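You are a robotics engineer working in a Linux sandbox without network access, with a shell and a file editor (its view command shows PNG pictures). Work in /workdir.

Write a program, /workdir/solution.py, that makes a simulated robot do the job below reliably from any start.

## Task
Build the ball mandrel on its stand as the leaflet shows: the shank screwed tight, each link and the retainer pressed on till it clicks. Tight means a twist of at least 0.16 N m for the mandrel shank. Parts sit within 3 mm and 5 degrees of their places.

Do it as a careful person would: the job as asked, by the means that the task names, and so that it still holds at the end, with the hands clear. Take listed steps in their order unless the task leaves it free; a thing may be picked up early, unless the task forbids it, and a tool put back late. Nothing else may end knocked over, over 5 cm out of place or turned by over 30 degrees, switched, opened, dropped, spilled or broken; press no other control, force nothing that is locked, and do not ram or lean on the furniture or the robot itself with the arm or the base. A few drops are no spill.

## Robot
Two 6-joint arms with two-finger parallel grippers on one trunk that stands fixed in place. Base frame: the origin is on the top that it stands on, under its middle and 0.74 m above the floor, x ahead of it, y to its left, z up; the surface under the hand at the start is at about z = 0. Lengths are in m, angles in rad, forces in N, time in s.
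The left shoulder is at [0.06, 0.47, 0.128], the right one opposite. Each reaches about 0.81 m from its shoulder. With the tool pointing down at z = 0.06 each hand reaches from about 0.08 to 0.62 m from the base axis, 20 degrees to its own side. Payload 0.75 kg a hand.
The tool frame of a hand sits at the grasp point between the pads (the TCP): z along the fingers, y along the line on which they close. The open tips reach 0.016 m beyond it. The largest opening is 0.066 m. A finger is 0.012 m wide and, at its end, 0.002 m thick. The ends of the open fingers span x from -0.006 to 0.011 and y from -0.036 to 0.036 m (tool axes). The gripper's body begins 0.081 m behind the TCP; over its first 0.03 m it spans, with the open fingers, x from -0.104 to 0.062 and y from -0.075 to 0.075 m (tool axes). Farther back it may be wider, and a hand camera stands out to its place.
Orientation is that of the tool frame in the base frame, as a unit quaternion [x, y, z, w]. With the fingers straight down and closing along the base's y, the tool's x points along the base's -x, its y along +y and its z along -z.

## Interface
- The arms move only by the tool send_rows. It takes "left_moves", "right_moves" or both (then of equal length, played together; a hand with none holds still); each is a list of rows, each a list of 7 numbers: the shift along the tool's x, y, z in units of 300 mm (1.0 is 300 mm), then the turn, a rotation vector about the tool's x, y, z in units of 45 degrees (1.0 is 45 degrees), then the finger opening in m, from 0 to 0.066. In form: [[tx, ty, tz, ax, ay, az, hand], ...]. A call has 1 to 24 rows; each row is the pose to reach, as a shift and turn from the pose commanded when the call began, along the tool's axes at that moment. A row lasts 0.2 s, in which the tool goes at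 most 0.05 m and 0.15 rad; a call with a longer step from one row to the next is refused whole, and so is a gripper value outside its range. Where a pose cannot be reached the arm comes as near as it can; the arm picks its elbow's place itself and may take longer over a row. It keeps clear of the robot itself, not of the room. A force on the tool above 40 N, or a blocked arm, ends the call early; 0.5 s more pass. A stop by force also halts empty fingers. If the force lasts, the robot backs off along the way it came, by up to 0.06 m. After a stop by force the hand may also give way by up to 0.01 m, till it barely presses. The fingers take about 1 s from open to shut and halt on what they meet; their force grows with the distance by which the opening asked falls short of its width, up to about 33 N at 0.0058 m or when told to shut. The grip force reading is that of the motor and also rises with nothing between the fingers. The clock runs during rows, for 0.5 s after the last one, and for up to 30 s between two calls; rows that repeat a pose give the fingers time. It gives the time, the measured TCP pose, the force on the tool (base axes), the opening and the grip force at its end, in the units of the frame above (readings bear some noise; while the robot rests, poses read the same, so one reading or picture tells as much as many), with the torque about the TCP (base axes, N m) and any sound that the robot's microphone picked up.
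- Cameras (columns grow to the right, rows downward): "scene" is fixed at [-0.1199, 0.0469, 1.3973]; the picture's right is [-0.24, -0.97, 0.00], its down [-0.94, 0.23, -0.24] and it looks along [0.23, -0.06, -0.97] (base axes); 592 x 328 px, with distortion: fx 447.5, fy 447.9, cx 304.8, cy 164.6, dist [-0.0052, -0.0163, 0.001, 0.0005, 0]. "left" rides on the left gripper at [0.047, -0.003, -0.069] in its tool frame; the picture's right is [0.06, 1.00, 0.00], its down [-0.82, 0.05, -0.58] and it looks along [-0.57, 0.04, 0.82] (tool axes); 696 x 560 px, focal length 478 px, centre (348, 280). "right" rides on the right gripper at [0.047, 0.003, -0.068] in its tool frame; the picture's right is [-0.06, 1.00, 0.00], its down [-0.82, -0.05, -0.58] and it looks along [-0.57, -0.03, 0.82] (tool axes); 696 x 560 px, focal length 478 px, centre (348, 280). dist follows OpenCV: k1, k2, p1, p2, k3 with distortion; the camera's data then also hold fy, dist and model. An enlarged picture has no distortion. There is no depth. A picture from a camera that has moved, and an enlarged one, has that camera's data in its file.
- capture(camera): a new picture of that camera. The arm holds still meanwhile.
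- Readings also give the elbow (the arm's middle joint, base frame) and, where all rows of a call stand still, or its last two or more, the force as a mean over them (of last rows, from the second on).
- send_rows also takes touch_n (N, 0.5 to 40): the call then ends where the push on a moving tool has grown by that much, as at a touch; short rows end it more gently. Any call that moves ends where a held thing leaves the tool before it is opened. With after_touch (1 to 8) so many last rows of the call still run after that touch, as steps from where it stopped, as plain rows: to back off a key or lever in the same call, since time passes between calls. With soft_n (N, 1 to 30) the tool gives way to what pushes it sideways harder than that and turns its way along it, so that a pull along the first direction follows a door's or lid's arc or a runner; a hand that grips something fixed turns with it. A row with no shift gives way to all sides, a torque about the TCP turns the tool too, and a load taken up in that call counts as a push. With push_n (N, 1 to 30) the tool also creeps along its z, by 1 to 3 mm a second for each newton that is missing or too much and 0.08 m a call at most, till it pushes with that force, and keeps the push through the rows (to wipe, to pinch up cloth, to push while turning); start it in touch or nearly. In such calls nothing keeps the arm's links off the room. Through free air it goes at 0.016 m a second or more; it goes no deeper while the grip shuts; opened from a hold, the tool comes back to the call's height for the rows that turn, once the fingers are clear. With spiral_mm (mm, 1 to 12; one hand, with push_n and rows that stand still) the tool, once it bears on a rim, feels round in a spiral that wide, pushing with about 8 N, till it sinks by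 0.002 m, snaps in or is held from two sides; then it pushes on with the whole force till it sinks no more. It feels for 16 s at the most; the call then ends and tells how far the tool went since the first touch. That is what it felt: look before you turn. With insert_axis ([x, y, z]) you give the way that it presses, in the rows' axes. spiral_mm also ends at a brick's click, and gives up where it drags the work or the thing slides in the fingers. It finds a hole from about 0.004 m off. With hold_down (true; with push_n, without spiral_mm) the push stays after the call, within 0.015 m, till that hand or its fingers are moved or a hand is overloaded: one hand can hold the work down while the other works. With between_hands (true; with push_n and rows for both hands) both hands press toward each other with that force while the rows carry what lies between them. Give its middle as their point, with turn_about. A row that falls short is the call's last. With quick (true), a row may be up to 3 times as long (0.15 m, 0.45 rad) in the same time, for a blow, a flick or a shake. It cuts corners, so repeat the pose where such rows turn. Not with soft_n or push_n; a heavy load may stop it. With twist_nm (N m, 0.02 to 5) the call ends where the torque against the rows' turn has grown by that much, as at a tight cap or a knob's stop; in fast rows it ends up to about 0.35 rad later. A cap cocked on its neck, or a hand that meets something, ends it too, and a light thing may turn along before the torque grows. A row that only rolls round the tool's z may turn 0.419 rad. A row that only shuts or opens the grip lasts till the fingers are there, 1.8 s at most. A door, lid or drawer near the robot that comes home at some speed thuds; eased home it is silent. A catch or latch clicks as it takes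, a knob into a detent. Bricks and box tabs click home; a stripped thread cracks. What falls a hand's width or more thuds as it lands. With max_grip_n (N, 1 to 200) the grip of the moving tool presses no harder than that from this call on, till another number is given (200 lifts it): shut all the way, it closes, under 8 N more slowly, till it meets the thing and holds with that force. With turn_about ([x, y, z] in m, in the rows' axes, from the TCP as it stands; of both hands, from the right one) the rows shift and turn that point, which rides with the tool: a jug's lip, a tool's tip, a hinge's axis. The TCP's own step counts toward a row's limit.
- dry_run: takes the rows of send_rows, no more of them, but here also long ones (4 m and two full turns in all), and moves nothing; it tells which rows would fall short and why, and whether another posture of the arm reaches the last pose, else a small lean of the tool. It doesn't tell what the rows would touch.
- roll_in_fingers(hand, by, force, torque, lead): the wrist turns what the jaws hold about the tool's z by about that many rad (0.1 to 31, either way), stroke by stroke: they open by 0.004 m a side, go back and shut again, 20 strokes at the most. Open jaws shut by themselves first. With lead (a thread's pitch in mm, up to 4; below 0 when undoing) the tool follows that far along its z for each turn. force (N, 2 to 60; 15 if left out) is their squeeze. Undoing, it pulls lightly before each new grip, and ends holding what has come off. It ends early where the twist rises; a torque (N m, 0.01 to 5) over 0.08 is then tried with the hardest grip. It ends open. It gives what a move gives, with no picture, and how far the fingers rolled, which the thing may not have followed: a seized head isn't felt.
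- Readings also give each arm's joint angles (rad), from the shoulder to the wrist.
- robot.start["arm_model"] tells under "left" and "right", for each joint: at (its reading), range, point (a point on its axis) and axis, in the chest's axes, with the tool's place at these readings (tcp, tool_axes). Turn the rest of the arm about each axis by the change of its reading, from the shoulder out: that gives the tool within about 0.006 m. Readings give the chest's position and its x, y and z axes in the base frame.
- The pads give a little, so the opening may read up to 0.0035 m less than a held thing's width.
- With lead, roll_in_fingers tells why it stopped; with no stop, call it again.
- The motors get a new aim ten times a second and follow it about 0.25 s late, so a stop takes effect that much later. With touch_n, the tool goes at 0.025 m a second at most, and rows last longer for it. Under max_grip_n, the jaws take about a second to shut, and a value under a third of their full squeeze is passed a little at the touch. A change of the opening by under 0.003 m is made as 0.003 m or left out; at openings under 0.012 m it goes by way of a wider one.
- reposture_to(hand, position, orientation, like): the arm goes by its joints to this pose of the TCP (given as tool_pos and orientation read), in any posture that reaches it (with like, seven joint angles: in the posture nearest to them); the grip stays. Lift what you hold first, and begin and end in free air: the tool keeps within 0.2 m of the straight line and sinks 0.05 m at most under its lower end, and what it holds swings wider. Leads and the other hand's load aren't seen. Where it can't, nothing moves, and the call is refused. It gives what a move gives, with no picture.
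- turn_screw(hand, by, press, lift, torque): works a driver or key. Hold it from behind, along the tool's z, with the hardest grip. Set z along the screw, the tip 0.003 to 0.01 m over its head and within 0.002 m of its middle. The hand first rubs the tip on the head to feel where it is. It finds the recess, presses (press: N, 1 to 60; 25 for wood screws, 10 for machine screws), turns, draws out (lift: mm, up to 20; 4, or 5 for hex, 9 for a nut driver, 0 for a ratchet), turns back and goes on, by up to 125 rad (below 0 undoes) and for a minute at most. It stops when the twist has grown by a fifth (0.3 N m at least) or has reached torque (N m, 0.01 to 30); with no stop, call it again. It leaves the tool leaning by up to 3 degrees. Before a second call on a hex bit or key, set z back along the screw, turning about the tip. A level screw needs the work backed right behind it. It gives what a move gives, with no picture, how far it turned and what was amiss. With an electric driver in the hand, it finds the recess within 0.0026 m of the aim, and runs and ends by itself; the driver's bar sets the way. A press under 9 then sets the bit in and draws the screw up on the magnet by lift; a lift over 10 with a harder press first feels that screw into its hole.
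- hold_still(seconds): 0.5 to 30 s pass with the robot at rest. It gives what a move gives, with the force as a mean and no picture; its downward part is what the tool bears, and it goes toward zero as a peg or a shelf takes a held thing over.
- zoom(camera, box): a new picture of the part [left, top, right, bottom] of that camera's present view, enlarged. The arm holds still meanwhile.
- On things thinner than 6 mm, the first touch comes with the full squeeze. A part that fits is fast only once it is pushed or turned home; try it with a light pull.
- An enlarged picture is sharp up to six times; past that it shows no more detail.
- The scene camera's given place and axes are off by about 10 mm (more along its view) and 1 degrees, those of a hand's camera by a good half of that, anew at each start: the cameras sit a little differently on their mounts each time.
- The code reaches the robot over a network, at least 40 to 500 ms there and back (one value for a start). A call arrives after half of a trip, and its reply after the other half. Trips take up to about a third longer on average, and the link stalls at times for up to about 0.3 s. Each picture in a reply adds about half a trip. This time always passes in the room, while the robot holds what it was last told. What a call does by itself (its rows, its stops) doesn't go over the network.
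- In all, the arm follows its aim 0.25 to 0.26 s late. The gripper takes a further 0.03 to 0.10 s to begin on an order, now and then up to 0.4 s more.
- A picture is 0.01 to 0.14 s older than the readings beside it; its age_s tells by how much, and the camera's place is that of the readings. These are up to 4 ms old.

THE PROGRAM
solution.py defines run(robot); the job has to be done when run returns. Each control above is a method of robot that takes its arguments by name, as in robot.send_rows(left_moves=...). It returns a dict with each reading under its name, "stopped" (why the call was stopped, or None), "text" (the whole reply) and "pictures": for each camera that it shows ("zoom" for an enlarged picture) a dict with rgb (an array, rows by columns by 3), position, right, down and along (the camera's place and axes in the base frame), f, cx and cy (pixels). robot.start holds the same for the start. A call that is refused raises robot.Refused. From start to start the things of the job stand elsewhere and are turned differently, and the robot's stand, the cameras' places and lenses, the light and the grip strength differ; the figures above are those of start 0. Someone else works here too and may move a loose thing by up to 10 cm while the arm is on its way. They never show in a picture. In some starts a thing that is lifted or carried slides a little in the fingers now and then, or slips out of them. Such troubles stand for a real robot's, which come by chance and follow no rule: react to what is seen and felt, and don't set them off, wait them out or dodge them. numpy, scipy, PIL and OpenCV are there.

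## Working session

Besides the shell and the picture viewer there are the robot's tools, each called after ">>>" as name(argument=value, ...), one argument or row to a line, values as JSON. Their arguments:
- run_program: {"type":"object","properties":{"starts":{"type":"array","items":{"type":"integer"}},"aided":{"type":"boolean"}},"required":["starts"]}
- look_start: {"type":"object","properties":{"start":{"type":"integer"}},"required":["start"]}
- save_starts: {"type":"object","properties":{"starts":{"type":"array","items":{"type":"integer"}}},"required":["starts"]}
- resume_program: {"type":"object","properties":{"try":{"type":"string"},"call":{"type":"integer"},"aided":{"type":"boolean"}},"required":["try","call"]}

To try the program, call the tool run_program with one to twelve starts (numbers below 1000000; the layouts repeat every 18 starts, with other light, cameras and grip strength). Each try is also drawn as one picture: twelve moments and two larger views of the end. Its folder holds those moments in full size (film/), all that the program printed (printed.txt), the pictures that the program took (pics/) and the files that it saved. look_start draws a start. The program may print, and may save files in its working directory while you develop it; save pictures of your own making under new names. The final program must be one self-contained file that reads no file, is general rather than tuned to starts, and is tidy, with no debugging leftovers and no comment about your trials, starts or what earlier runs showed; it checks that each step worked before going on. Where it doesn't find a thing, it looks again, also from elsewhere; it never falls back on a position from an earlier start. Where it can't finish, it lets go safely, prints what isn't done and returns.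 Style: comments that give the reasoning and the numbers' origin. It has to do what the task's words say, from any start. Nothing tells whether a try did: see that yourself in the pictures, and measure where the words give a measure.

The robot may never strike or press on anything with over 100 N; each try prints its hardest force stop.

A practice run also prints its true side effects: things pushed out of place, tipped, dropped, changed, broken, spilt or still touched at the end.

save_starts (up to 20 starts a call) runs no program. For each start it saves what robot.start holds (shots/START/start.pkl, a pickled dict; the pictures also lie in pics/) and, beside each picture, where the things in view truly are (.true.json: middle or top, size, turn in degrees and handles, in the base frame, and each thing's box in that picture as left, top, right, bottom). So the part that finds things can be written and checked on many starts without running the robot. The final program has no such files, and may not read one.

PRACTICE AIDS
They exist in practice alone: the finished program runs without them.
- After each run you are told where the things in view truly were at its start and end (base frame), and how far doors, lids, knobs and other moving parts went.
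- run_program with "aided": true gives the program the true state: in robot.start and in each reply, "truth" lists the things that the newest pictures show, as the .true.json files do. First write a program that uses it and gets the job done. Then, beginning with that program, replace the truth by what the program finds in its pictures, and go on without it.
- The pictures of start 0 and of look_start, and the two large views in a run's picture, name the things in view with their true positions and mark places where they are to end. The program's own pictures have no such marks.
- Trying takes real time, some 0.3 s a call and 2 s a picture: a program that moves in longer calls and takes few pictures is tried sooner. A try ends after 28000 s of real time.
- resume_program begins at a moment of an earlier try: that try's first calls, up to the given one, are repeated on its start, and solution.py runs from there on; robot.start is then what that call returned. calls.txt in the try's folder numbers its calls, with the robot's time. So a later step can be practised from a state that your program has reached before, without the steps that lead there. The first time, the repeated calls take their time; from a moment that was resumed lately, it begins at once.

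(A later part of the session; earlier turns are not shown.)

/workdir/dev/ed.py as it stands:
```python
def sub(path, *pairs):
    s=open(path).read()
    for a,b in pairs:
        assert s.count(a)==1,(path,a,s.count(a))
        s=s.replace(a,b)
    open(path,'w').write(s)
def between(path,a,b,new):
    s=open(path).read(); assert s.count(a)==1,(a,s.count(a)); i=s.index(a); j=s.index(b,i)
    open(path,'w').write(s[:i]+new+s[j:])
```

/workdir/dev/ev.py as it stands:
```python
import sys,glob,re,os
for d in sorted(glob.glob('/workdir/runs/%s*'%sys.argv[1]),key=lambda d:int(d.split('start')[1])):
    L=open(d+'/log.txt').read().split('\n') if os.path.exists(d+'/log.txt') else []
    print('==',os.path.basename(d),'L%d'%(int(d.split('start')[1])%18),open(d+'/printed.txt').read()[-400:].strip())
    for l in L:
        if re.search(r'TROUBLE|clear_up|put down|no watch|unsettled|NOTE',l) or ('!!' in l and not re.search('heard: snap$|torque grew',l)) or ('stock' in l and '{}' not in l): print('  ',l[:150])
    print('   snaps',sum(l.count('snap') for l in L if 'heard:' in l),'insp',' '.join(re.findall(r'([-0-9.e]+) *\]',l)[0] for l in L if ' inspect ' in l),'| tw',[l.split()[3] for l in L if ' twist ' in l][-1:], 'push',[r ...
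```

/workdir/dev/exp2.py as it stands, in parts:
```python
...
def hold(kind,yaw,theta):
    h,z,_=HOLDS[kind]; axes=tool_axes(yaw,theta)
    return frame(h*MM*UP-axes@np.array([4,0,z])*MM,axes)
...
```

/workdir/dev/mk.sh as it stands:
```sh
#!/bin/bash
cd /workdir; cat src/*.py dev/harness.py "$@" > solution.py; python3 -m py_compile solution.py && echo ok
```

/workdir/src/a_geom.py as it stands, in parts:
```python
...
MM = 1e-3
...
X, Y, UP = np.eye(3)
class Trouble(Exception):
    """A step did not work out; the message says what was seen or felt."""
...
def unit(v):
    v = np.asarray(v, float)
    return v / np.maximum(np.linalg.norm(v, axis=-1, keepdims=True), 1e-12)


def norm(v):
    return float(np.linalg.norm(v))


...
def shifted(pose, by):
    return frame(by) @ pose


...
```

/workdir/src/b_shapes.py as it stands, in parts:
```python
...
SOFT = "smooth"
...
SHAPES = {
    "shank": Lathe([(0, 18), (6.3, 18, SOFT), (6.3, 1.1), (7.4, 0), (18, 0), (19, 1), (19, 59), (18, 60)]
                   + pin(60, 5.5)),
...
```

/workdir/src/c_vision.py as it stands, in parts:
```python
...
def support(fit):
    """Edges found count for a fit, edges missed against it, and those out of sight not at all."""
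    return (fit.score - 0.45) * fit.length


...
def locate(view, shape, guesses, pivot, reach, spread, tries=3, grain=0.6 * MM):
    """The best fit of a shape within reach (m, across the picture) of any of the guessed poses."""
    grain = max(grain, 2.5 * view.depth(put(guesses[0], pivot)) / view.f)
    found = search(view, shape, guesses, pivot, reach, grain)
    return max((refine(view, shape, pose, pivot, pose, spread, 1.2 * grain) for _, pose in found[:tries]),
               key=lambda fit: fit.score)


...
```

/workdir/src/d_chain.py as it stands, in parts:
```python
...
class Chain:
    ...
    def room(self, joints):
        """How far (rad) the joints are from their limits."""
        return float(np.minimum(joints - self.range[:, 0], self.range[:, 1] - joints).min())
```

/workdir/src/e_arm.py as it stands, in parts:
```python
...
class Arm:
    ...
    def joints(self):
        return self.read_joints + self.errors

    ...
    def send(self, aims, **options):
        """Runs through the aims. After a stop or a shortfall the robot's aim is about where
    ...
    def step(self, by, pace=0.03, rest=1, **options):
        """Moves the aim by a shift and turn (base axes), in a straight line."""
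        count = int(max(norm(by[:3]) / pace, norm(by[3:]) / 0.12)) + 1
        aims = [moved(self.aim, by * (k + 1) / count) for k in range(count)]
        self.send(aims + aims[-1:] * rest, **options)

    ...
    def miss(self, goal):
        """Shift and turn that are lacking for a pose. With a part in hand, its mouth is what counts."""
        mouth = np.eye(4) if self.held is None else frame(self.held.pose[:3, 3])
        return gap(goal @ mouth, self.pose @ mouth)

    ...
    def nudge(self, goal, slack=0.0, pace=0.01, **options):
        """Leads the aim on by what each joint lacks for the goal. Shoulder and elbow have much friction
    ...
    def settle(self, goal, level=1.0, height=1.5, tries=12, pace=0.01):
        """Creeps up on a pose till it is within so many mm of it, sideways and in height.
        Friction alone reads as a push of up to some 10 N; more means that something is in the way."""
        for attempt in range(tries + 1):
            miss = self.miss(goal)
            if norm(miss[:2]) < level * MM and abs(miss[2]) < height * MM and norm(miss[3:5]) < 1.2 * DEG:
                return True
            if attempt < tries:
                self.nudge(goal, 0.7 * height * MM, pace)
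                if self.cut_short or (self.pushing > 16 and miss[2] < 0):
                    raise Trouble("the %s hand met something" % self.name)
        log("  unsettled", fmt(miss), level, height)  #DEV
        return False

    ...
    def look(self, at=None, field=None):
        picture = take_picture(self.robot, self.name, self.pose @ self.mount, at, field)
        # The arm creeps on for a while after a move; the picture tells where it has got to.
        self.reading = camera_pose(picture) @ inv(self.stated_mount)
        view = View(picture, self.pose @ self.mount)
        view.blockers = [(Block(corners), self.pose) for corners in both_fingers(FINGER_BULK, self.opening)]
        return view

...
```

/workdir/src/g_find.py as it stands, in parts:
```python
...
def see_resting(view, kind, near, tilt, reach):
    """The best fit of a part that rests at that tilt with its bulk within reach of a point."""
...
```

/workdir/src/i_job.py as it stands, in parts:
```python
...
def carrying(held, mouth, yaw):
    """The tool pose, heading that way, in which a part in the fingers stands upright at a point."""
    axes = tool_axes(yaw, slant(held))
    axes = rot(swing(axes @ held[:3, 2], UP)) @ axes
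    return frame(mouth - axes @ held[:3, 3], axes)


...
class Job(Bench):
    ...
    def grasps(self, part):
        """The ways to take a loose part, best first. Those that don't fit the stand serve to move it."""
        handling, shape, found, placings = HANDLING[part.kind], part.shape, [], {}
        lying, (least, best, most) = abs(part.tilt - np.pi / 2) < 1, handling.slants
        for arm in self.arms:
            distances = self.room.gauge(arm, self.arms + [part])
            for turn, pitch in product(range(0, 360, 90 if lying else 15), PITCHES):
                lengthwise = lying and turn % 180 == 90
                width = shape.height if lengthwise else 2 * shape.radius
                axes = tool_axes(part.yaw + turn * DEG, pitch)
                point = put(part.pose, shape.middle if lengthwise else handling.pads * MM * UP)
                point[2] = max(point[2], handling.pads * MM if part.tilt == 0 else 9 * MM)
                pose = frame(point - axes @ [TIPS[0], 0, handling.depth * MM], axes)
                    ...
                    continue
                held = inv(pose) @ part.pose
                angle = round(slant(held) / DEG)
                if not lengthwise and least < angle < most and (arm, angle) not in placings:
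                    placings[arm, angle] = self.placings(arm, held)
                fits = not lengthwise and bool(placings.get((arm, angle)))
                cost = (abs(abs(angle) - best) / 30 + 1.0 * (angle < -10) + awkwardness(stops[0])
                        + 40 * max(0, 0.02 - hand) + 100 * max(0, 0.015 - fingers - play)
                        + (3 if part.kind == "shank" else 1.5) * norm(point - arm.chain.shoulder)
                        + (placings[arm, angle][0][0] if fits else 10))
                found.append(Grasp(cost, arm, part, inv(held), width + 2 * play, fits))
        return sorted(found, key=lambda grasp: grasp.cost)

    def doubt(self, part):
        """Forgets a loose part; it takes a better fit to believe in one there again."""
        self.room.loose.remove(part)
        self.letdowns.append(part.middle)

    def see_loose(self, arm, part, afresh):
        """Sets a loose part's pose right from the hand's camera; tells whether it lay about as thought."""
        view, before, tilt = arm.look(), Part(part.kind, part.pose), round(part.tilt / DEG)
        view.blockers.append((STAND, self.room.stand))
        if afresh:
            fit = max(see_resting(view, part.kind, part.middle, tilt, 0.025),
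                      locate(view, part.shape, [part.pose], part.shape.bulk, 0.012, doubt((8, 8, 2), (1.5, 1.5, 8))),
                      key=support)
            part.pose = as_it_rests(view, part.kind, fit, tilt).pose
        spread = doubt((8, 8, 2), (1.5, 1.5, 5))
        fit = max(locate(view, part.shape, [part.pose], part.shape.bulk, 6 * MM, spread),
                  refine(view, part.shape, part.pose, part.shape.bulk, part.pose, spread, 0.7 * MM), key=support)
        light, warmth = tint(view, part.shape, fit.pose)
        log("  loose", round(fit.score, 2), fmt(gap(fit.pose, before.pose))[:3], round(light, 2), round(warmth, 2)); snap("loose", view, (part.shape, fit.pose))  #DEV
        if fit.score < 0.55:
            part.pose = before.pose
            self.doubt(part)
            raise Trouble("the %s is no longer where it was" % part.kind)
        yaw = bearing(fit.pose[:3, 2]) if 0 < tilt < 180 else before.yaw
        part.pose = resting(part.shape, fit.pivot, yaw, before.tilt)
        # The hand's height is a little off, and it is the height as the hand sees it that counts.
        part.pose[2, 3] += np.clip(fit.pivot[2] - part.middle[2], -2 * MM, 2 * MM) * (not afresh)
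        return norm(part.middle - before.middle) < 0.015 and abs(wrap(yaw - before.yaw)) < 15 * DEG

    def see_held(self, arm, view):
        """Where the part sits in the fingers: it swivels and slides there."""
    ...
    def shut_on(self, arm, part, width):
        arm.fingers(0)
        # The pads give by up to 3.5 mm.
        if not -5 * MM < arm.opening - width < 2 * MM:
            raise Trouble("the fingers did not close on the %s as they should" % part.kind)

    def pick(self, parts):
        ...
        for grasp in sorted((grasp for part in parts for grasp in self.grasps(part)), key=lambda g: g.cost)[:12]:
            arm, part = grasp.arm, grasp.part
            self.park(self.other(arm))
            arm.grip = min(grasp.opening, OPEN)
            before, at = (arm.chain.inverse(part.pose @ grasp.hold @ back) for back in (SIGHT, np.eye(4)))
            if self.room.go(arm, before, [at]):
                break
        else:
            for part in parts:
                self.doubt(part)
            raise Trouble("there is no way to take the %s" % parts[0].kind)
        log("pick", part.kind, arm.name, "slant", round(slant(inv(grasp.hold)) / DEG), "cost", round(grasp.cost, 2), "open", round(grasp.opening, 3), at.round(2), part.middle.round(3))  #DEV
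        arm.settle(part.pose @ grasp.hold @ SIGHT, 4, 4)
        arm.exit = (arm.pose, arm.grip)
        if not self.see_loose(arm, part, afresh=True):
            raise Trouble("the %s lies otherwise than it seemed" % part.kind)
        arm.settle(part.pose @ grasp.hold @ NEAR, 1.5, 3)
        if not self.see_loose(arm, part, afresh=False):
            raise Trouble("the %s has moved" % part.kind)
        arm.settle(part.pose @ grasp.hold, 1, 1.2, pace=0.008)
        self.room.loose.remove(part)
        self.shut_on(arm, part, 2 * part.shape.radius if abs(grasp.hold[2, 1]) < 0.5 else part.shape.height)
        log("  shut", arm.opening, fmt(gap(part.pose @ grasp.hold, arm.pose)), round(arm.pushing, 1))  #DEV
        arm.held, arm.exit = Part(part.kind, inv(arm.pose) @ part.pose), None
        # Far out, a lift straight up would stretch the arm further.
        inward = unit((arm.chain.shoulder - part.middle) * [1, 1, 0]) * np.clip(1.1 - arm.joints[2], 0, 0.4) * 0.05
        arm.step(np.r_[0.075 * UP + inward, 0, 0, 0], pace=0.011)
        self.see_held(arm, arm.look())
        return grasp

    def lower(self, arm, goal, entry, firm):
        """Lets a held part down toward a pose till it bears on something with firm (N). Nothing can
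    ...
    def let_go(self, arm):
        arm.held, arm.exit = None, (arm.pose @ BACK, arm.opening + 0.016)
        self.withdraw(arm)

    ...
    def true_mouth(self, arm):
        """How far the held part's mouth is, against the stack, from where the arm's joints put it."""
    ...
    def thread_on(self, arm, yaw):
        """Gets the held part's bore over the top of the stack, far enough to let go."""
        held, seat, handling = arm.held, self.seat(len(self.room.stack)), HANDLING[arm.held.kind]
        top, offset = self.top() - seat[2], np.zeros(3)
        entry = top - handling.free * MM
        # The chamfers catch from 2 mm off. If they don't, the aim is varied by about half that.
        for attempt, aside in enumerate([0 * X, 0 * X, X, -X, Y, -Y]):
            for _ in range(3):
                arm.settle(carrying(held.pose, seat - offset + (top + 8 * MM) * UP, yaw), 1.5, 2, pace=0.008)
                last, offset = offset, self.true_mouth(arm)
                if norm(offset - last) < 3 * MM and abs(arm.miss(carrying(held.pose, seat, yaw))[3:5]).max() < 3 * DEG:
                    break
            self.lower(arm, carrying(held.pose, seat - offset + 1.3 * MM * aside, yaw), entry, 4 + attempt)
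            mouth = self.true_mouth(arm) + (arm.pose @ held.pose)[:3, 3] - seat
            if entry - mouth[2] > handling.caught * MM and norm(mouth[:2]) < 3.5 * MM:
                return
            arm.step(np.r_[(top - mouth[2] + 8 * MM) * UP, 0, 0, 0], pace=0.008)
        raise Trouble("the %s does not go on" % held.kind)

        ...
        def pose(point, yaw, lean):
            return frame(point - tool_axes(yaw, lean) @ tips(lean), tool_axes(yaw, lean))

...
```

```bash
cd /workdir && python3 - <<'E'
import sys; sys.path.insert(0,'dev')
from ed import *
sub('src/b_shapes.py',("(19, 59), (18, 60)]","(19, 59), (18, 60, SOFT)]"))
sub('src/e_arm.py',
('''        Friction alone reads as a push of up to some 10 N; more means that something is in the way."""''',
 '''        Friction and load read as up to some 12 N. A harder push means that something is in the way;
        a harder pull, that a part binds on its pin, from which it works loose when given time."""'''),
('''            if attempt < tries:
                self.nudge(''','''            if self.pushing < -16 and miss[2] > 0 and attempt % 3 < 2:
                self.send([self.aim] * 12)
            elif attempt < tries:
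                self.nudge('''))
sub('src/i_job.py',
('''                        + (3 if part.kind == "shank" else 1.5) * norm(point - arm.chain.shoulder)
''','''                        + 1.5 * (1 + heavy) * norm(point - arm.chain.shoulder) + 6 * heavy * max(0, 1.2 - stops[0][2])
'''),
('''        lying, (least, best, most) = abs(part.tilt - np.pi / 2) < 1, handling.slants
''','''        lying, heavy = abs(part.tilt - np.pi / 2) < 1, part.kind == "shank"
        least, best, most = handling.slants
'''),
('def doubt(self, part):','def forget(self, part):'),
('''            fit = max(see_resting(view, part.kind, part.middle, tilt, 0.025),
                      locate(view, part.shape, [part.pose], part.shape.bulk, 0.012, doubt((8, 8, 2), (1.5, 1.5, 8))),
                      key=support)
''','''            known = locate(view, part.shape, [part.pose], part.shape.bulk, 0.012, doubt((8, 8, 2), (1.5, 1.5, 8)))
            new = see_resting(view, part.kind, part.middle, tilt, 0.025)
            # Seen end-on, a part fits about as well turned end for end; then the earlier view decides.
            fit = new if support(new) > support(known) + 0.08 * known.length else known
'''),
('''        if fit.score < 0.55:
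            part.pose = before.pose
            self.doubt(part)''','''        if fit.score < 0.4:
            part.pose = before.pose
            self.forget(part)'''),
('''            for part in parts:
                self.doubt(part)''','''            for part in parts:
                self.forget(part)'''),
('''        self.room.loose.remove(part)
        self.shut_on(arm, part, 2 * part.shape.radius if abs(grasp.hold[2, 1]) < 0.5 else part.shape.height)
''','''        try:
            self.shut_on(arm, part, 2 * part.shape.radius if abs(grasp.hold[2, 1]) < 0.5 else part.shape.height)
        except Trouble:
            self.forget(part)
            raise
        self.room.loose.remove(part)
'''),
('''        # Far out, a lift straight up would stretch the arm further.
        inward = unit((arm.chain.shoulder - part.middle) * [1, 1, 0]) * np.clip(1.1 - arm.joints[2], 0, 0.4) * 0.05
        arm.step(np.r_[0.075 * UP + inward, 0, 0, 0], pace=0.011)
        self.see_held(arm, arm.look())
        return grasp
''','''        self.lift(arm)
        self.see_held(arm, arm.look())
        return grasp

    def lift(self, arm):
        """Raises a part off the table. A stretched arm cannot raise the shank without coming to the
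        robot's force limit, so there it is first drawn nearer; 3 cm bend the elbow by about 0.3 rad."""
        inward = unit((arm.chain.shoulder - arm.pose[:3, 3]) * [1, 1, 0])
        for attempt in range(3):
            if attempt or (arm.held.kind == "shank" and arm.joints[2] < 0.85):
                arm.step(np.r_[0.03 * inward, 0, 0, 0], pace=0.005)
            # Far out, a lift straight up would stretch the arm further.
            arm.step(np.r_[0.075 * UP + 0.05 * np.clip(1.1 - arm.joints[2], 0, 0.4) * inward, 0, 0, 0], pace=0.011)
            if not arm.cut_short or arm.pose[2, 3] > 0.06:
                return
        kind = arm.held.kind
        self.let_go(arm)
        raise Trouble("the %s cannot be lifted" % kind)
'''),
('''            self.lower(arm, carrying(held.pose, seat - offset + 1.3 * MM * aside, yaw), entry, 4 + attempt)
            mouth = self.true_mouth(arm) + (arm.pose @ held.pose)[:3, 3] - seat
            if entry - mouth[2] > handling.caught * MM and norm(mouth[:2]) < 3.5 * MM:
                return
            arm.step(np.r_[(top - mouth[2] + 8 * MM) * UP, 0, 0, 0], pace=0.008)
''','''            # A part that is past the chamfers but rubs on the way down is pushed a second time.
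            for _ in range(2):
                self.lower(arm, carrying(held.pose, seat - offset + 1.3 * MM * aside, yaw), entry, 4 + attempt)
                mouth = self.true_mouth(arm) + (arm.pose @ held.pose)[:3, 3] - seat
                depth = (entry - mouth[2]) / MM if norm(mouth[:2]) < 3.5 * MM else 0
                if depth > handling.caught:
                    return
                if depth < 2.5:
                    break
            # It has to be off the pin before the hand moves aside.
            arm.settle(shifted(arm.pose, (top - mouth[2] + 8 * MM) * UP), 3, 3, pace=0.008)
'''))
E
bash dev/mk.sh; grep -h -B3 "slipped out" runs/0[12]*/log.txt runs/030*/log.txt | grep -v "left the tool" | cut -c1-130 | tail -90
```

```text
ok
 320  459.6   loose 0.96 [-0.2  0.6  0.4] 0.17 0.98
 328  468.7   shut 0.0361 [-1.2  0.7  0.2  0.4  0.3 -0.2] 0.2
 329  470.7 TROUBLE the ball slipped out of the fingers
--
  99  188.3   shut 0.0376 [ 0.4  0.1  0.4 -0.  -0.  -0.2] 5.0
 101  190.4   held 0.79 [ 6.1 -0.1  7. ] slant 96.2 side -0.4 w 0.0376
 103  194.0 TROUBLE the shank slipped out of the fingers
--
 190  339.4   loose 0.72 [-0.3 -0.6 -1.1] -0.03 0.74
 195  347.9   shut 0.037 [-0.1  0.1 -1.  -0.2  0.   0. ] 0.1
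 196  350.5 TROUBLE the shank slipped out of the fingers
--
  69  121.2   loose 0.8 [-0.3 -0.2 -0.9] 0.18 0.67
  72  126.4   shut 0.0375 [ 1.3  0.2 -0.2 -0.1 -0.1 -0.2] 4.5
  73  129.0 TROUBLE the shank slipped out of the fingers
--
 197  346.3   loose 0.97 [0.1 0.3 0.9] 0.29 0.9
 201  352.6   shut 0.0357 [-0.2 -0.1 -0.1 -0.2 -0.4 -0.3] 4.4
 202  355.0 TROUBLE the ball slipped out of the fingers
--
 272  453.0   loose 0.98 [ 0.1 -0.1  1.5] -0.09 0.96
 276  458.5   shut 0.0361 [-0.5 -0.5 -0.5  0.  -0.3 -0.2] 3.8
 277  461.1 TROUBLE the ball slipped out of the fingers
--
 162  316.7   loose 0.97 [-0.3  0.4 -1.1] -0.13 1.05
 165  321.9   shut 0.0356 [-0.3  0.8  0.3  0.4 -0.2  0.2] 1.7
 166  324.8 TROUBLE the ball slipped out of the fingers
--
 261  461.2   shut 0.0356 [ 0.2  0.6  0.3 -0.2 -0.   0.4] 2.7
 263  463.8   held 0.96 [ 3.2 -0.1 11.6] slant 24.6 side -0.8 w 0.0356
 265  469.4 TROUBLE the ball slipped out of the fingers
--
 185  317.7   loose 0.95 [-0.7  0.1  1.4] 0.04 0.9
 189  322.6   shut 0.0361 [ 0.1  0.6 -0.2 -0.1 -0.3  0.2] 3.3
 190  324.7 TROUBLE the ball slipped out of the fingers
--
 651  918.1   shut 0.0359 [-0.4 -0.2 -0.5  0.1  0.4  0.2] 1.8
 653  920.3   held 0.95 [ 3.  -0.1 12.2] slant 24.1 side -0.4 w 0.0359
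 655  924.0 TROUBLE the ball slipped out of the fingers
--
 166  314.1   loose 0.96 [-0.   0.3 -0.1] -0.03 1.03
 169  319.1   shut 0.0358 [-0.1 -0.7 -0.7 -0.1  0.1 -0. ] 6.2
 170  321.6 TROUBLE the ball slipped out of the fingers
--
 175  313.5   loose 0.74 [-0.4 -0.6 -0.6] 0.31 0.85
 178  319.0   shut 0.0372 [-0.2 -0.4  0.4 -0.   0.1  0.1] 4.6
 179  321.5 TROUBLE the shank slipped out of the fingers
--
 276  439.6   loose 0.98 [ 0.2 -0.1  2. ] 0.16 0.9
 284  449.4   shut 0.0356 [-0.3 -0.1 -0.8  0.1 -0.2  0.4] 1.9
 285  451.9 TROUBLE the ball slipped out of the fingers
```

>>> run_program(
  starts=[86,75,69,70,71,72,73,54,66,67,77,83],
)

```text
start 86: the program ran to its end; ended at 1566 s after 1130 calls; force stops 0; side effects: none; picture: runs/034_start86/film.png
truly, at the start (base frame, m): mandrel ball middle [0.452, -0.143, 0.009], turned 170.0 degrees; mandrel ball middle [0.409, 0.124, 0.009], turned 146.0 degrees; mandrel ball middle [0.505, -0.309, 0.009], turned 165.0 degrees; mandrel shank middle [0.553, -0.069, 0.019], turned 38.0 degrees; steel mandrel link middle [0.45, 0.251, 0.01], turned 0.0 degrees; black mandrel link middle [0.434, 0.302, 0.01], turned 13.0 degrees; blue ball retainer middle [0.316, 0.124, 0.009], turned 141.0 degrees; leaflet middle [0.18, 0.048, 0.133], turned 90.0 degrees
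truly, at the end (base frame, m): mandrel ball middle [0.412, -0.028, 0.172], turned 67.0 degrees; mandrel ball middle [0.412, -0.028, 0.141], turned 79.0 degrees; mandrel ball middle [0.412, -0.028, 0.109], turned -117.0 degrees; mandrel shank middle [0.412, -0.028, 0.084], turned -54.0 degrees; steel mandrel link middle [0.412, -0.028, 0.139], turned 56.0 degrees; black mandrel link middle [0.412, -0.028, 0.171], turned 57.0 degrees; blue ball retainer middle [0.412, -0.028, 0.191], turned 85.0 degrees
The mandrel is built.

start 75: the program ran to its end; ended at 818 s after 557 calls; force stops 0; side effects: none; picture: runs/034_start75/film.png
truly, at the start (base frame, m): mandrel ball middle [0.315, 0.231, 0.009], turned -5.0 degrees; mandrel ball middle [0.112, 0.038, 0.009], turned 124.0 degrees; mandrel ball middle [0.166, 0.155, 0.009], turned 84.0 degrees; mandrel shank middle [0.33, 0.094, 0.019], turned 121.0 degrees; steel mandrel link middle [0.335, -0.226, 0.01], turned -110.0 degrees; black mandrel link middle [0.214, -0.178, 0.01], turned -150.0 degrees; blue ball retainer middle [0.394, -0.205, 0.009], turned -97.0 degrees; leaflet middle [0.562, -0.109, 0.133], turned -88.0 degrees
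truly, at the end (base frame, m): mandrel ball middle [0.288, -0.072, 0.141], turned 166.0 degrees; mandrel ball middle [0.288, -0.072, 0.172], turned -153.0 degrees; mandrel ball middle [0.288, -0.073, 0.109], turned -80.0 degrees; mandrel shank middle [0.288, -0.072, 0.084], turned 41.0 degrees; steel mandrel link middle [0.288, -0.072, 0.139], turned 140.0 degrees; black mandrel link middle [0.288, -0.072, 0.171], turned -7.0 degrees; blue ball retainer middle [0.288, -0.072, 0.191], turned -141.0 degrees
The mandrel is built.

start 69: the program ran to its end; ended at 1347 s after 952 calls; force stops 0; side effects: none; picture: runs/034_start69/film.png
truly, at the start (base frame, m): mandrel ball middle [0.319, 0.269, 0.009], turned -123.0 degrees; mandrel ball middle [0.186, 0.148, 0.009], turned -176.0 degrees; mandrel ball middle [0.069, 0.294, 0.009], turned 11.0 degrees; mandrel shank middle [0.171, -0.069, 0.02], turned -173.0 degrees; steel mandrel link middle [0.188, -0.168, 0.01], turned 65.0 degrees; black mandrel link middle [0.243, -0.254, 0.01], turned -26.0 degrees; blue ball retainer middle [0.342, -0.237, 0.009], turned 42.0 degrees; leaflet middle [0.515, -0.133, 0.133], turned -78.0 degrees
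truly, at the end (base frame, m): mandrel ball middle [0.238, -0.022, 0.141], turned 19.0 degrees; mandrel ball middle [0.238, -0.022, 0.172], turned 25.0 degrees; mandrel ball middle [0.238, -0.022, 0.109], turned -179.0 degrees; mandrel shank middle [0.238, -0.022, 0.084], turned 115.0 degrees; steel mandrel link middle [0.238, -0.022, 0.139], turned 50.0 degrees; black mandrel link middle [0.238, -0.022, 0.171], turned -24.0 degrees; blue ball retainer middle [0.238, -0.022, 0.191], turned -125.0 degrees; leaflet middle [0.515, -0.133, 0.133], turned -78.0 degrees
The mandrel is built.

start 70: the program ran to its end; ended at 818 s after 554 calls; force stops 0; side effects: none; picture: runs/034_start70/film.png
truly, at the start (base frame, m): mandrel ball middle [0.341, 0.337, 0.009], turned -123.0 degrees; mandrel ball middle [0.179, 0.076, 0.009], turned -99.0 degrees; mandrel ball middle [0.231, 0.201, 0.009], turned -92.0 degrees; mandrel shank middle [0.398, 0.085, 0.019], turned 83.0 degrees; steel mandrel link middle [0.136, -0.272, 0.01], turned -88.0 degrees; black mandrel link middle [0.154, -0.203, 0.01], turned -17.0 degrees; blue ball retainer middle [0.33, -0.149, 0.009], turned -55.0 degrees; leaflet middle [0.579, -0.064, 0.133], turned -93.0 degrees
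truly, at the end (base frame, m): mandrel ball middle [0.288, 0.028, 0.109], turned 42.0 degrees; mandrel ball middle [0.288, 0.028, 0.172], turned -139.0 degrees; mandrel ball middle [0.288, 0.028, 0.141], turned 104.0 degrees; mandrel shank middle [0.288, 0.028, 0.084], turned 19.0 degrees; steel mandrel link middle [0.288, 0.028, 0.139], turned -44.0 degrees; black mandrel link middle [0.288, 0.028, 0.171], turned 173.0 degrees; blue ball retainer middle [0.288, 0.028, 0.191], turned 18.0 degrees
The mandrel is built.

start 71: the program ran to its end; ended at 1249 s after 709 calls; force stops 0; side effects: none; picture: runs/034_start71/film.png
truly, at the start (base frame, m): mandrel ball middle [0.031, 0.179, 0.009], turned 101.0 degrees; mandrel ball middle [0.235, 0.301, 0.009], turned 93.0 degrees; mandrel ball middle [0.343, 0.303, 0.009], turned 80.0 degrees; mandrel shank middle [0.291, 0.143, 0.019], turned -147.0 degrees; steel mandrel link middle [0.296, -0.128, 0.01], turned -51.0 degrees; black mandrel link middle [0.204, -0.145, 0.01], turned 65.0 degrees; blue ball retainer middle [0.302, -0.205, 0.009], turned -138.0 degrees; leaflet middle [0.54, -0.11, 0.133], turned -73.0 degrees
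truly, at the end (base frame, m): mandrel ball middle [0.238, -0.022, 0.141], turned -72.0 degrees; mandrel ball middle [0.238, -0.022, 0.109], turned -121.0 degrees; mandrel ball middle [0.238, -0.022, 0.172], turned -155.0 degrees; mandrel shank middle [0.238, -0.022, 0.084], turned -153.0 degrees; steel mandrel link middle [0.238, -0.022, 0.139], turned -24.0 degrees; black mandrel link middle [0.238, -0.022, 0.171], turned -19.0 degrees; blue ball retainer middle [0.238, -0.022, 0.191], turned 82.0 degrees
The mandrel is built.

start 72: the program ran to its end; ended at 1057 s after 691 calls; force stops 0; side effects: none; picture: runs/034_start72/film.png
truly, at the start (base frame, m): mandrel ball middle [0.378, 0.243, 0.009], turned 76.0 degrees; mandrel ball middle [0.248, 0.221, 0.009], turned -169.0 degrees; mandrel ball middle [0.172, 0.333, 0.009], turned -177.0 degrees; mandrel shank middle [0.141, 0.006, 0.019], turned 127.0 degrees; steel mandrel link middle [0.39, -0.117, 0.01], turned -103.0 degrees; black mandrel link middle [0.383, -0.007, 0.01], turned -112.0 degrees; blue ball retainer middle [0.127, -0.337, 0.009], turned -135.0 degrees; leaflet middle [0.633, 0.098, 0.133], turned -95.0 degrees
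truly, at the end (base frame, m): mandrel ball middle [0.288, 0.027, 0.172], turned -149.0 degrees; mandrel ball middle [0.288, 0.027, 0.141], turned -28.0 degrees; mandrel ball middle [0.288, 0.028, 0.109], turned -26.0 degrees; mandrel shank middle [0.288, 0.028, 0.084], turned 171.0 degrees; steel mandrel link middle [0.288, 0.028, 0.139], turned -38.0 degrees; black mandrel link middle [0.288, 0.028, 0.171], turned -26.0 degrees; blue ball retainer middle [0.288, 0.028, 0.191], turned 25.0 degrees
The mandrel is built.

start 73: the program ran to its end; ended at 940 s after 669 calls; force stops 0; side effects: none; picture: runs/034_start73/film.png
truly, at the start (base frame, m): mandrel ball middle [0.087, 0.059, 0.009], turned -87.0 degrees; mandrel ball middle [0.195, -0.107, 0.009], turned 147.0 degrees; mandrel ball middle [0.367, 0.212, 0.009], turned -75.0 degrees; mandrel shank middle [0.106, -0.056, 0.019], turned 157.0 degrees; steel mandrel link middle [0.347, -0.215, 0.01], turned -3.0 degrees; black mandrel link middle [0.416, -0.081, 0.01], turned 135.0 degrees; blue ball retainer middle [0.374, -0.303, 0.009], turned 31.0 degrees; leaflet middle [0.605, -0.071, 0.133], turned -77.0 degrees
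truly, at the end (base frame, m): mandrel ball middle [0.288, -0.072, 0.172], turned -21.0 degrees; mandrel ball middle [0.288, -0.072, 0.141], turned -83.0 degrees; mandrel ball middle [0.288, -0.073, 0.109], turned -38.0 degrees; mandrel shank middle [0.288, -0.072, 0.084], turned -140.0 degrees; steel mandrel link middle [0.288, -0.072, 0.139], turned 133.0 degrees; black mandrel link middle [0.288, -0.072, 0.171], turned -21.0 degrees; blue ball retainer middle [0.288, -0.072, 0.191], turned -133.0 degrees
The mandrel is built.

start 54: the program ran to its end; ended at 2117 s after 1639 calls; force stops 0; side effects: none; picture: runs/034_start54/film.png
truly, at the start (base frame, m): mandrel ball middle [0.378, 0.243, 0.009], turned 76.0 degrees; mandrel ball middle [0.248, 0.221, 0.009], turned -169.0 degrees; mandrel ball middle [0.172, 0.333, 0.009], turned -177.0 degrees; mandrel shank middle [0.141, 0.006, 0.019], turned 127.0 degrees; steel mandrel link middle [0.39, -0.117, 0.01], turned -103.0 degrees; black mandrel link middle [0.383, -0.007, 0.01], turned -112.0 degrees; blue ball retainer middle [0.127, -0.337, 0.009], turned -135.0 degrees; leaflet middle [0.633, 0.098, 0.133], turned -95.0 degrees
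truly, at the end (base frame, m): mandrel ball middle [0.288, 0.028, 0.172], turned -149.0 degrees; mandrel ball middle [0.288, 0.028, 0.141], turned -20.0 degrees; mandrel ball middle [0.288, 0.028, 0.109], turned -18.0 degrees; mandrel shank middle [0.288, 0.028, 0.084], turned 177.0 degrees; steel mandrel link middle [0.288, 0.028, 0.139], turned 170.0 degrees; black mandrel link middle [0.288, 0.028, 0.171], turned 169.0 degrees; blue ball retainer middle [0.288, 0.028, 0.191], turned 24.0 degrees
The mandrel is built.

start 66: the program ran to its end; ended at 848 s after 570 calls; force stops 0; side effects: none; picture: runs/034_start66/film.png
truly, at the start (base frame, m): mandrel ball middle [0.255, 0.24, 0.009], turned 49.0 degrees; mandrel ball middle [0.376, -0.154, 0.009], turned -152.0 degrees; mandrel ball middle [0.407, 0.252, 0.009], turned -46.0 degrees; mandrel shank middle [0.18, 0.095, 0.019], turned -139.0 degrees; steel mandrel link middle [0.384, 0.104, 0.01], turned -4.0 degrees; black mandrel link middle [0.252, -0.152, 0.01], turned 15.0 degrees; blue ball retainer middle [0.072, -0.266, 0.009], turned 17.0 degrees; leaflet middle [0.625, 0.05, 0.133], turned -87.0 degrees
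truly, at the end (base frame, m): mandrel ball middle [0.288, 0.028, 0.109], turned -161.0 degrees; mandrel ball middle [0.288, 0.028, 0.172], turned -77.0 degrees; mandrel ball middle [0.288, 0.028, 0.141], turned -149.0 degrees; mandrel shank middle [0.288, 0.028, 0.084], turned 17.0 degrees; steel mandrel link middle [0.288, 0.028, 0.139], turned -147.0 degrees; black mandrel link middle [0.288, 0.028, 0.171], turned -38.0 degrees; blue ball retainer middle [0.288, 0.028, 0.191], turned -159.0 degrees
The mandrel is built.

start 67: the program ran to its end; ended at 1830 s after 1305 calls; force stops 0; side effects: none; picture: runs/034_start67/film.png
truly, at the start (base frame, m): mandrel ball middle [0.159, 0.168, 0.009], turned -146.0 degrees; mandrel ball middle [0.353, 0.283, 0.009], turned -102.0 degrees; mandrel ball middle [0.329, 0.194, 0.009], turned 38.0 degrees; mandrel shank middle [0.147, -0.13, 0.019], turned 46.0 degrees; steel mandrel link middle [0.31, -0.2, 0.01], turned -132.0 degrees; black mandrel link middle [0.208, 0.054, 0.01], turned 3.0 degrees; blue ball retainer middle [0.375, -0.009, 0.009], turned 108.0 degrees; leaflet middle [0.59, -0.13, 0.133], turned -86.0 degrees
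truly, at the end (base frame, m): mandrel ball middle [0.238, -0.023, 0.109], turned -3.0 degrees; mandrel ball middle [0.238, -0.022, 0.141], turned -144.0 degrees; mandrel ball middle [0.238, -0.022, 0.172], turned -14.0 degrees; mandrel shank middle [0.238, -0.022, 0.084], turned -16.0 degrees; steel mandrel link middle [0.238, -0.022, 0.139], turned -42.0 degrees; black mandrel link middle [0.238, -0.022, 0.171], turned -17.0 degrees; blue ball retainer middle [0.238, -0.022, 0.191], turned 98.0 degrees
The mandrel is built.

start 77: the program ran to its end; ended at 1809 s after 1190 calls; force stops 1, the hardest at 40 N; side effects: none; picture: runs/034_start77/film.png
truly, at the start (base frame, m): mandrel ball middle [0.186, -0.073, 0.009], turned 159.0 degrees; mandrel ball middle [0.138, 0.005, 0.009], turned 123.0 degrees; mandrel ball middle [0.26, 0.279, 0.009], turned 12.0 degrees; mandrel shank middle [0.204, 0.375, 0.019], turned -100.0 degrees; steel mandrel link middle [0.233, -0.176, 0.01], turned 59.0 degrees; black mandrel link middle [0.327, -0.25, 0.01], turned -135.0 degrees; blue ball retainer middle [0.382, -0.026, 0.009], turned 159.0 degrees; leaflet middle [0.614, 0.104, 0.133], turned -83.0 degrees
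truly, at the end (base frame, m): mandrel ball middle [0.186, -0.073, 0.009], turned 159.0 degrees; mandrel ball middle [0.138, 0.005, 0.009], turned 123.0 degrees; mandrel ball middle [0.288, 0.028, 0.109], turned -168.0 degrees; mandrel shank middle [0.288, 0.028, 0.084], turned 20.0 degrees; steel mandrel link middle [0.099, -0.14, 0.01], turned 143.0 degrees; black mandrel link middle [0.327, -0.25, 0.01], turned -135.0 degrees; blue ball retainer middle [0.385, -0.022, 0.009], turned 155.0 degrees
Stopped: the steel link cannot be made out in the fingers. Not done: steel link, ball, black link, ball, retainer.

start 83: the program ran to its end; ended at 1133 s after 754 calls; force stops 0; side effects: none; picture: runs/034_start83/film.png
truly, at the start (base frame, m): mandrel ball middle [0.484, 0.211, 0.009], turned -32.0 degrees; mandrel ball middle [0.347, -0.174, 0.009], turned -18.0 degrees; mandrel ball middle [0.151, 0.006, 0.009], turned -74.0 degrees; mandrel shank middle [0.238, 0.232, 0.019], turned 21.0 degrees; steel mandrel link middle [0.26, -0.256, 0.01], turned 35.0 degrees; black mandrel link middle [0.299, 0.04, 0.01], turned 162.0 degrees; blue ball retainer middle [0.408, -0.154, 0.009], turned -8.0 degrees; leaflet middle [0.555, -0.178, 0.133], turned -96.0 degrees
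truly, at the end (base frame, m): mandrel ball middle [0.288, -0.072, 0.172], turned -134.0 degrees; mandrel ball middle [0.288, -0.072, 0.109], turned -63.0 degrees; mandrel ball middle [0.288, -0.072, 0.141], turned -38.0 degrees; mandrel shank middle [0.288, -0.072, 0.084], turned -177.0 degrees; black mandrel link middle [0.288, -0.072, 0.171], turned -18.0 degrees; blue ball retainer middle [0.288, -0.072, 0.191], turned 139.0 degrees; leaflet middle [0.555, -0.178, 0.133], turned -96.0 degrees
The mandrel is built.
```

```bash
cd /workdir && mkdir -p keep/src_034 && cp src/*.py keep/src_034/ && cp solution.py keep/sol_034.py; python3 dev/ev.py 034 | grep -v unsettled | cut -c1-150; for d in runs/034*; do echo $d $(grep -c unsettled $d/log.txt); done
```

```text
== 034_start54 L0 The mandrel is built.
    228  308.9 TROUBLE the shank does not go on
    234  324.0 put down shank [ 0.128 -0.07   0.026] 90
    432  550.2 TROUBLE the shank does not go on
    438  564.9 put down shank [ 0.156 -0.028  0.024] 90
    641  796.1 TROUBLE the shank does not go on
    647  810.5 put down shank [ 0.167 -0.107  0.024] 90
    839 1032.8 TROUBLE the shank does not go on
    846 1047.0 put down shank [ 0.15  -0.026  0.024] 90
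   1040 1269.8 TROUBLE the shank does not go on
   1046 1284.1 put down shank [0.146 0.011 0.024] 90
   1389 1779.6   !! right stopped in row 8 (right hand): the held thing left the tool; the commanded pose is now the measured one
   1389 1779.6 TROUBLE the black link slipped out of the fingers
   snaps 3 insp 7.12 0.19 -0.21 1.35 0.11 0. 1.26 -0.25 -0.21 1.81 0.37 | tw ['0.33'] push ['20.5', '21.1', '27.1']
== 034_start66 L12 The mandrel is built.
   snaps 3 insp 7. -0.02 -0.18 1.33 -0.19 -0.17 0.97 -0.54 -0.07 1.59 0.01 | tw ['0.34'] push ['12.8', '17.5', '28.0']
== 034_start67 L13 The mandrel is built.
    325  491.3   !! right stopped in row 8 (right hand): the held thing left the tool; the commanded pose is now the measured one
    325  491.3 TROUBLE the steel link slipped out of the fingers
    467  675.3 TROUBLE the steel link cannot be made out in the fingers
    475  693.8 put down steel link [ 0.121 -0.098  0.022] 103
    704  977.6 TROUBLE the steel link does not go on
    711  992.3 put down steel link [ 0.12  -0.067  0.012] 103
    921 1281.0 TROUBLE the ball sat askew
    923 1286.3 put down ball [ 0.179 -0.187  0.021] 9
   1003 1402.6 put down black link [ 0.116 -0.116  0.024] 103
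   1039 1455.7   !! right stopped in row 6 (right hand): the held thing left the tool; the commanded pose is now the measured one
   1039 1455.7 TROUBLE the black link slipped out of the fingers
   1155 1620.4   !! left heard: thud | stopped in row 10 (left hand): the held thing left the tool; the commanded pose is now the measured one
   1155 1620.4 TROUBLE the ball slipped out of the fingers
   snaps 3 insp 7.39 0.07 0.02 1.1 0.28 11. -0.22 1.17 -0.47 -0.19 1.53 0.12 | tw ['0.3'] push ['15.8', '13.9', '28.5']
== 034_start69 L15 The mandrel is built.
    234  328.1 TROUBLE the shank does not go on
    240  342.2 put down shank [ 0.127 -0.071  0.023] 90
    273  389.5   !! right stopped in row 5 (right hand): the held thing left the tool; the commanded pose is now the measured one
    273  389.5 TROUBLE the shank slipped out of the fingers
   snaps 3 insp 7.19 0.04 -0.16 1.21 0.54 0.33 1.32 -0.31 -0.01 1.39 0.69 | tw ['0.31'] push ['13.8', '16.5', '23.6']
== 034_start70 L16 The mandrel is built.
   snaps 3 insp 7.16 -0.01 -0.43 1.13 -0.13 -0.11 1.21 -0.69 -0.02 1.78 0.39 | tw ['0.25'] push ['22.9', '19.1', '19.9']
== 034_start71 L17 The mandrel is built.
    385  719.5 put down black link [ 0.121 -0.098  0.021] 103
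   snaps 3 insp 6.93 -0.16 -0.11 1.3 -0.4 -0.06 1.17 -0.55 -0.34 1.63 0.09 | tw ['0.31'] push ['16.0', '19.5', '20.4']
== 034_start72 L0 The mandrel is built.
   snaps 3 insp 7.11 0.16 -0.09 1.23 -0.06 -0.1 1.2 -0.51 -0.13 1.93 0.18 | tw ['0.36'] push ['22.7', '27.6', '23.6']
== 034_start73 L1 The mandrel is built.
     67  133.7 put down shank [0.231 0.064 0.027] 90
    509  725.6 TROUBLE the ball is no longer where it was
    532  758.7   !! left stopped in row 8 (left hand): the held thing left the tool; the commanded pose is now the measured one
    532  758.7 TROUBLE the ball slipped out of the fingers
   snaps 3 insp 7.08 0.2 -0.21 1.4 0.2 -0.07 -0.54 -0.34 1.63 0.2 | tw ['0.3'] push ['24.1', '22.4']
== 034_start75 L3 The mandrel is built.
   snaps 3 insp 7.08 0.19 -0.18 1.39 0.18 0.03 1.17 -0.3 -0.16 1.78 0.58 | tw ['0.42'] push ['23.1', '23.0', '25.0']
== 034_start77 L5 Stopped: the steel link cannot be made out in the fingers. Not done: steel link, ball, black link, ball, retainer.
    347  554.8 TROUBLE the steel link cannot be made out in the fingers
    355  573.3 put down steel link [ 0.241 -0.177  0.022] 103
    529  809.0 TROUBLE the steel link cannot be made out in the fingers
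    537  828.1 put down steel link [ 0.283 -0.135  0.019] 103
    624  957.9   !! right stops so far: 1, the hardest at 40 N | stopped in row 7 (right hand): the force on the tool passed its limit at 40 N (the re
    628  963.4 TROUBLE the right hand met something
    636  980.0 put down steel link [ 0.314 -0.11   0.019] 103
    729 1113.4 TROUBLE the steel link cannot be made out in the fingers
    737 1131.4 put down steel link [ 0.257 -0.172  0.024] 103
    861 1302.6 TROUBLE the steel link cannot be made out in the fingers
    869 1322.7 put down steel link [ 0.277 -0.141  0.017] 103
    963 1457.2 TROUBLE the steel link cannot be made out in the fingers
    971 1475.6 put down steel link [ 0.271 -0.154  0.022] 103
   1061 1606.7 TROUBLE the steel link cannot be made out in the fingers
   1069 1625.4 put down steel link [ 0.326 -0.131  0.021] 103
   1164 1763.7 TROUBLE the steel link cannot be made out in the fingers
   1171 1780.7 put down steel link [ 0.098 -0.145  0.023] 103
   snaps 0 insp 7.18 0.11 -0.28 | tw ['0.3'] push []
== 034_start83 L11 The mandrel is built.
    579  880.8   !! left stopped in row 7 (left hand): the held thing left the tool; the commanded pose is now the measured one
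    579  880.8 TROUBLE the ball slipped out of the fingers
   snaps 3 insp 7.02 0.1 -0.1 1.36 -0.1 -0.09 1.11 -0.73 -0.45 1.64 0.28 | tw ['0.26'] push ['18.9', '20.3', '25.5']
== 034_start86 L14 The mandrel is built.
     70  126.7 put down shank [ 0.143 -0.26   0.028] 90
    420  621.6 TROUBLE the ball lies otherwise than it seemed
    557  799.9   !! right right hand out of reach, approached as far as the arm can: row 2 (row 2: the arm is stretched; short by 0.004 m and 0.017 ra
    557  799.9 TROUBLE the right arm was stopped on its way
    593  856.9 TROUBLE the ball lies otherwise than it seemed
    657  940.0 TROUBLE the ball sat askew
    660  947.2 put down ball [ 0.186 -0.258  0.022] 4
    790 1112.5 TROUBLE the ball sat askew
    793 1119.6 put down ball [ 0.215 -0.264  0.018] 1
    887 1241.8 TROUBLE the ball sat askew
    890 1249.1 put down ball [ 0.379 -0.188  0.02 ] 2
    982 1366.7 TROUBLE the ball sat askew
    985 1373.8 put down ball [ 0.369 -0.199  0.015] 1
   snaps 3 insp 7.03 -0. -0.36 1.16 -0.3 -0.3 1.26 0.71 -0.56 13. 12.39 12.68 12.61 -0.23 1.84 0.2 | tw ['0.35'] push ['14.7', '15.1', '19.5']
runs/034_start54 4
runs/034_start66 1
runs/034_start67 2
runs/034_start69 4
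runs/034_start70 1
runs/034_start71 0
runs/034_start72 3
runs/034_start73 3
runs/034_start75 0
runs/034_start77 0
runs/034_start83 2
runs/034_start86 1
```

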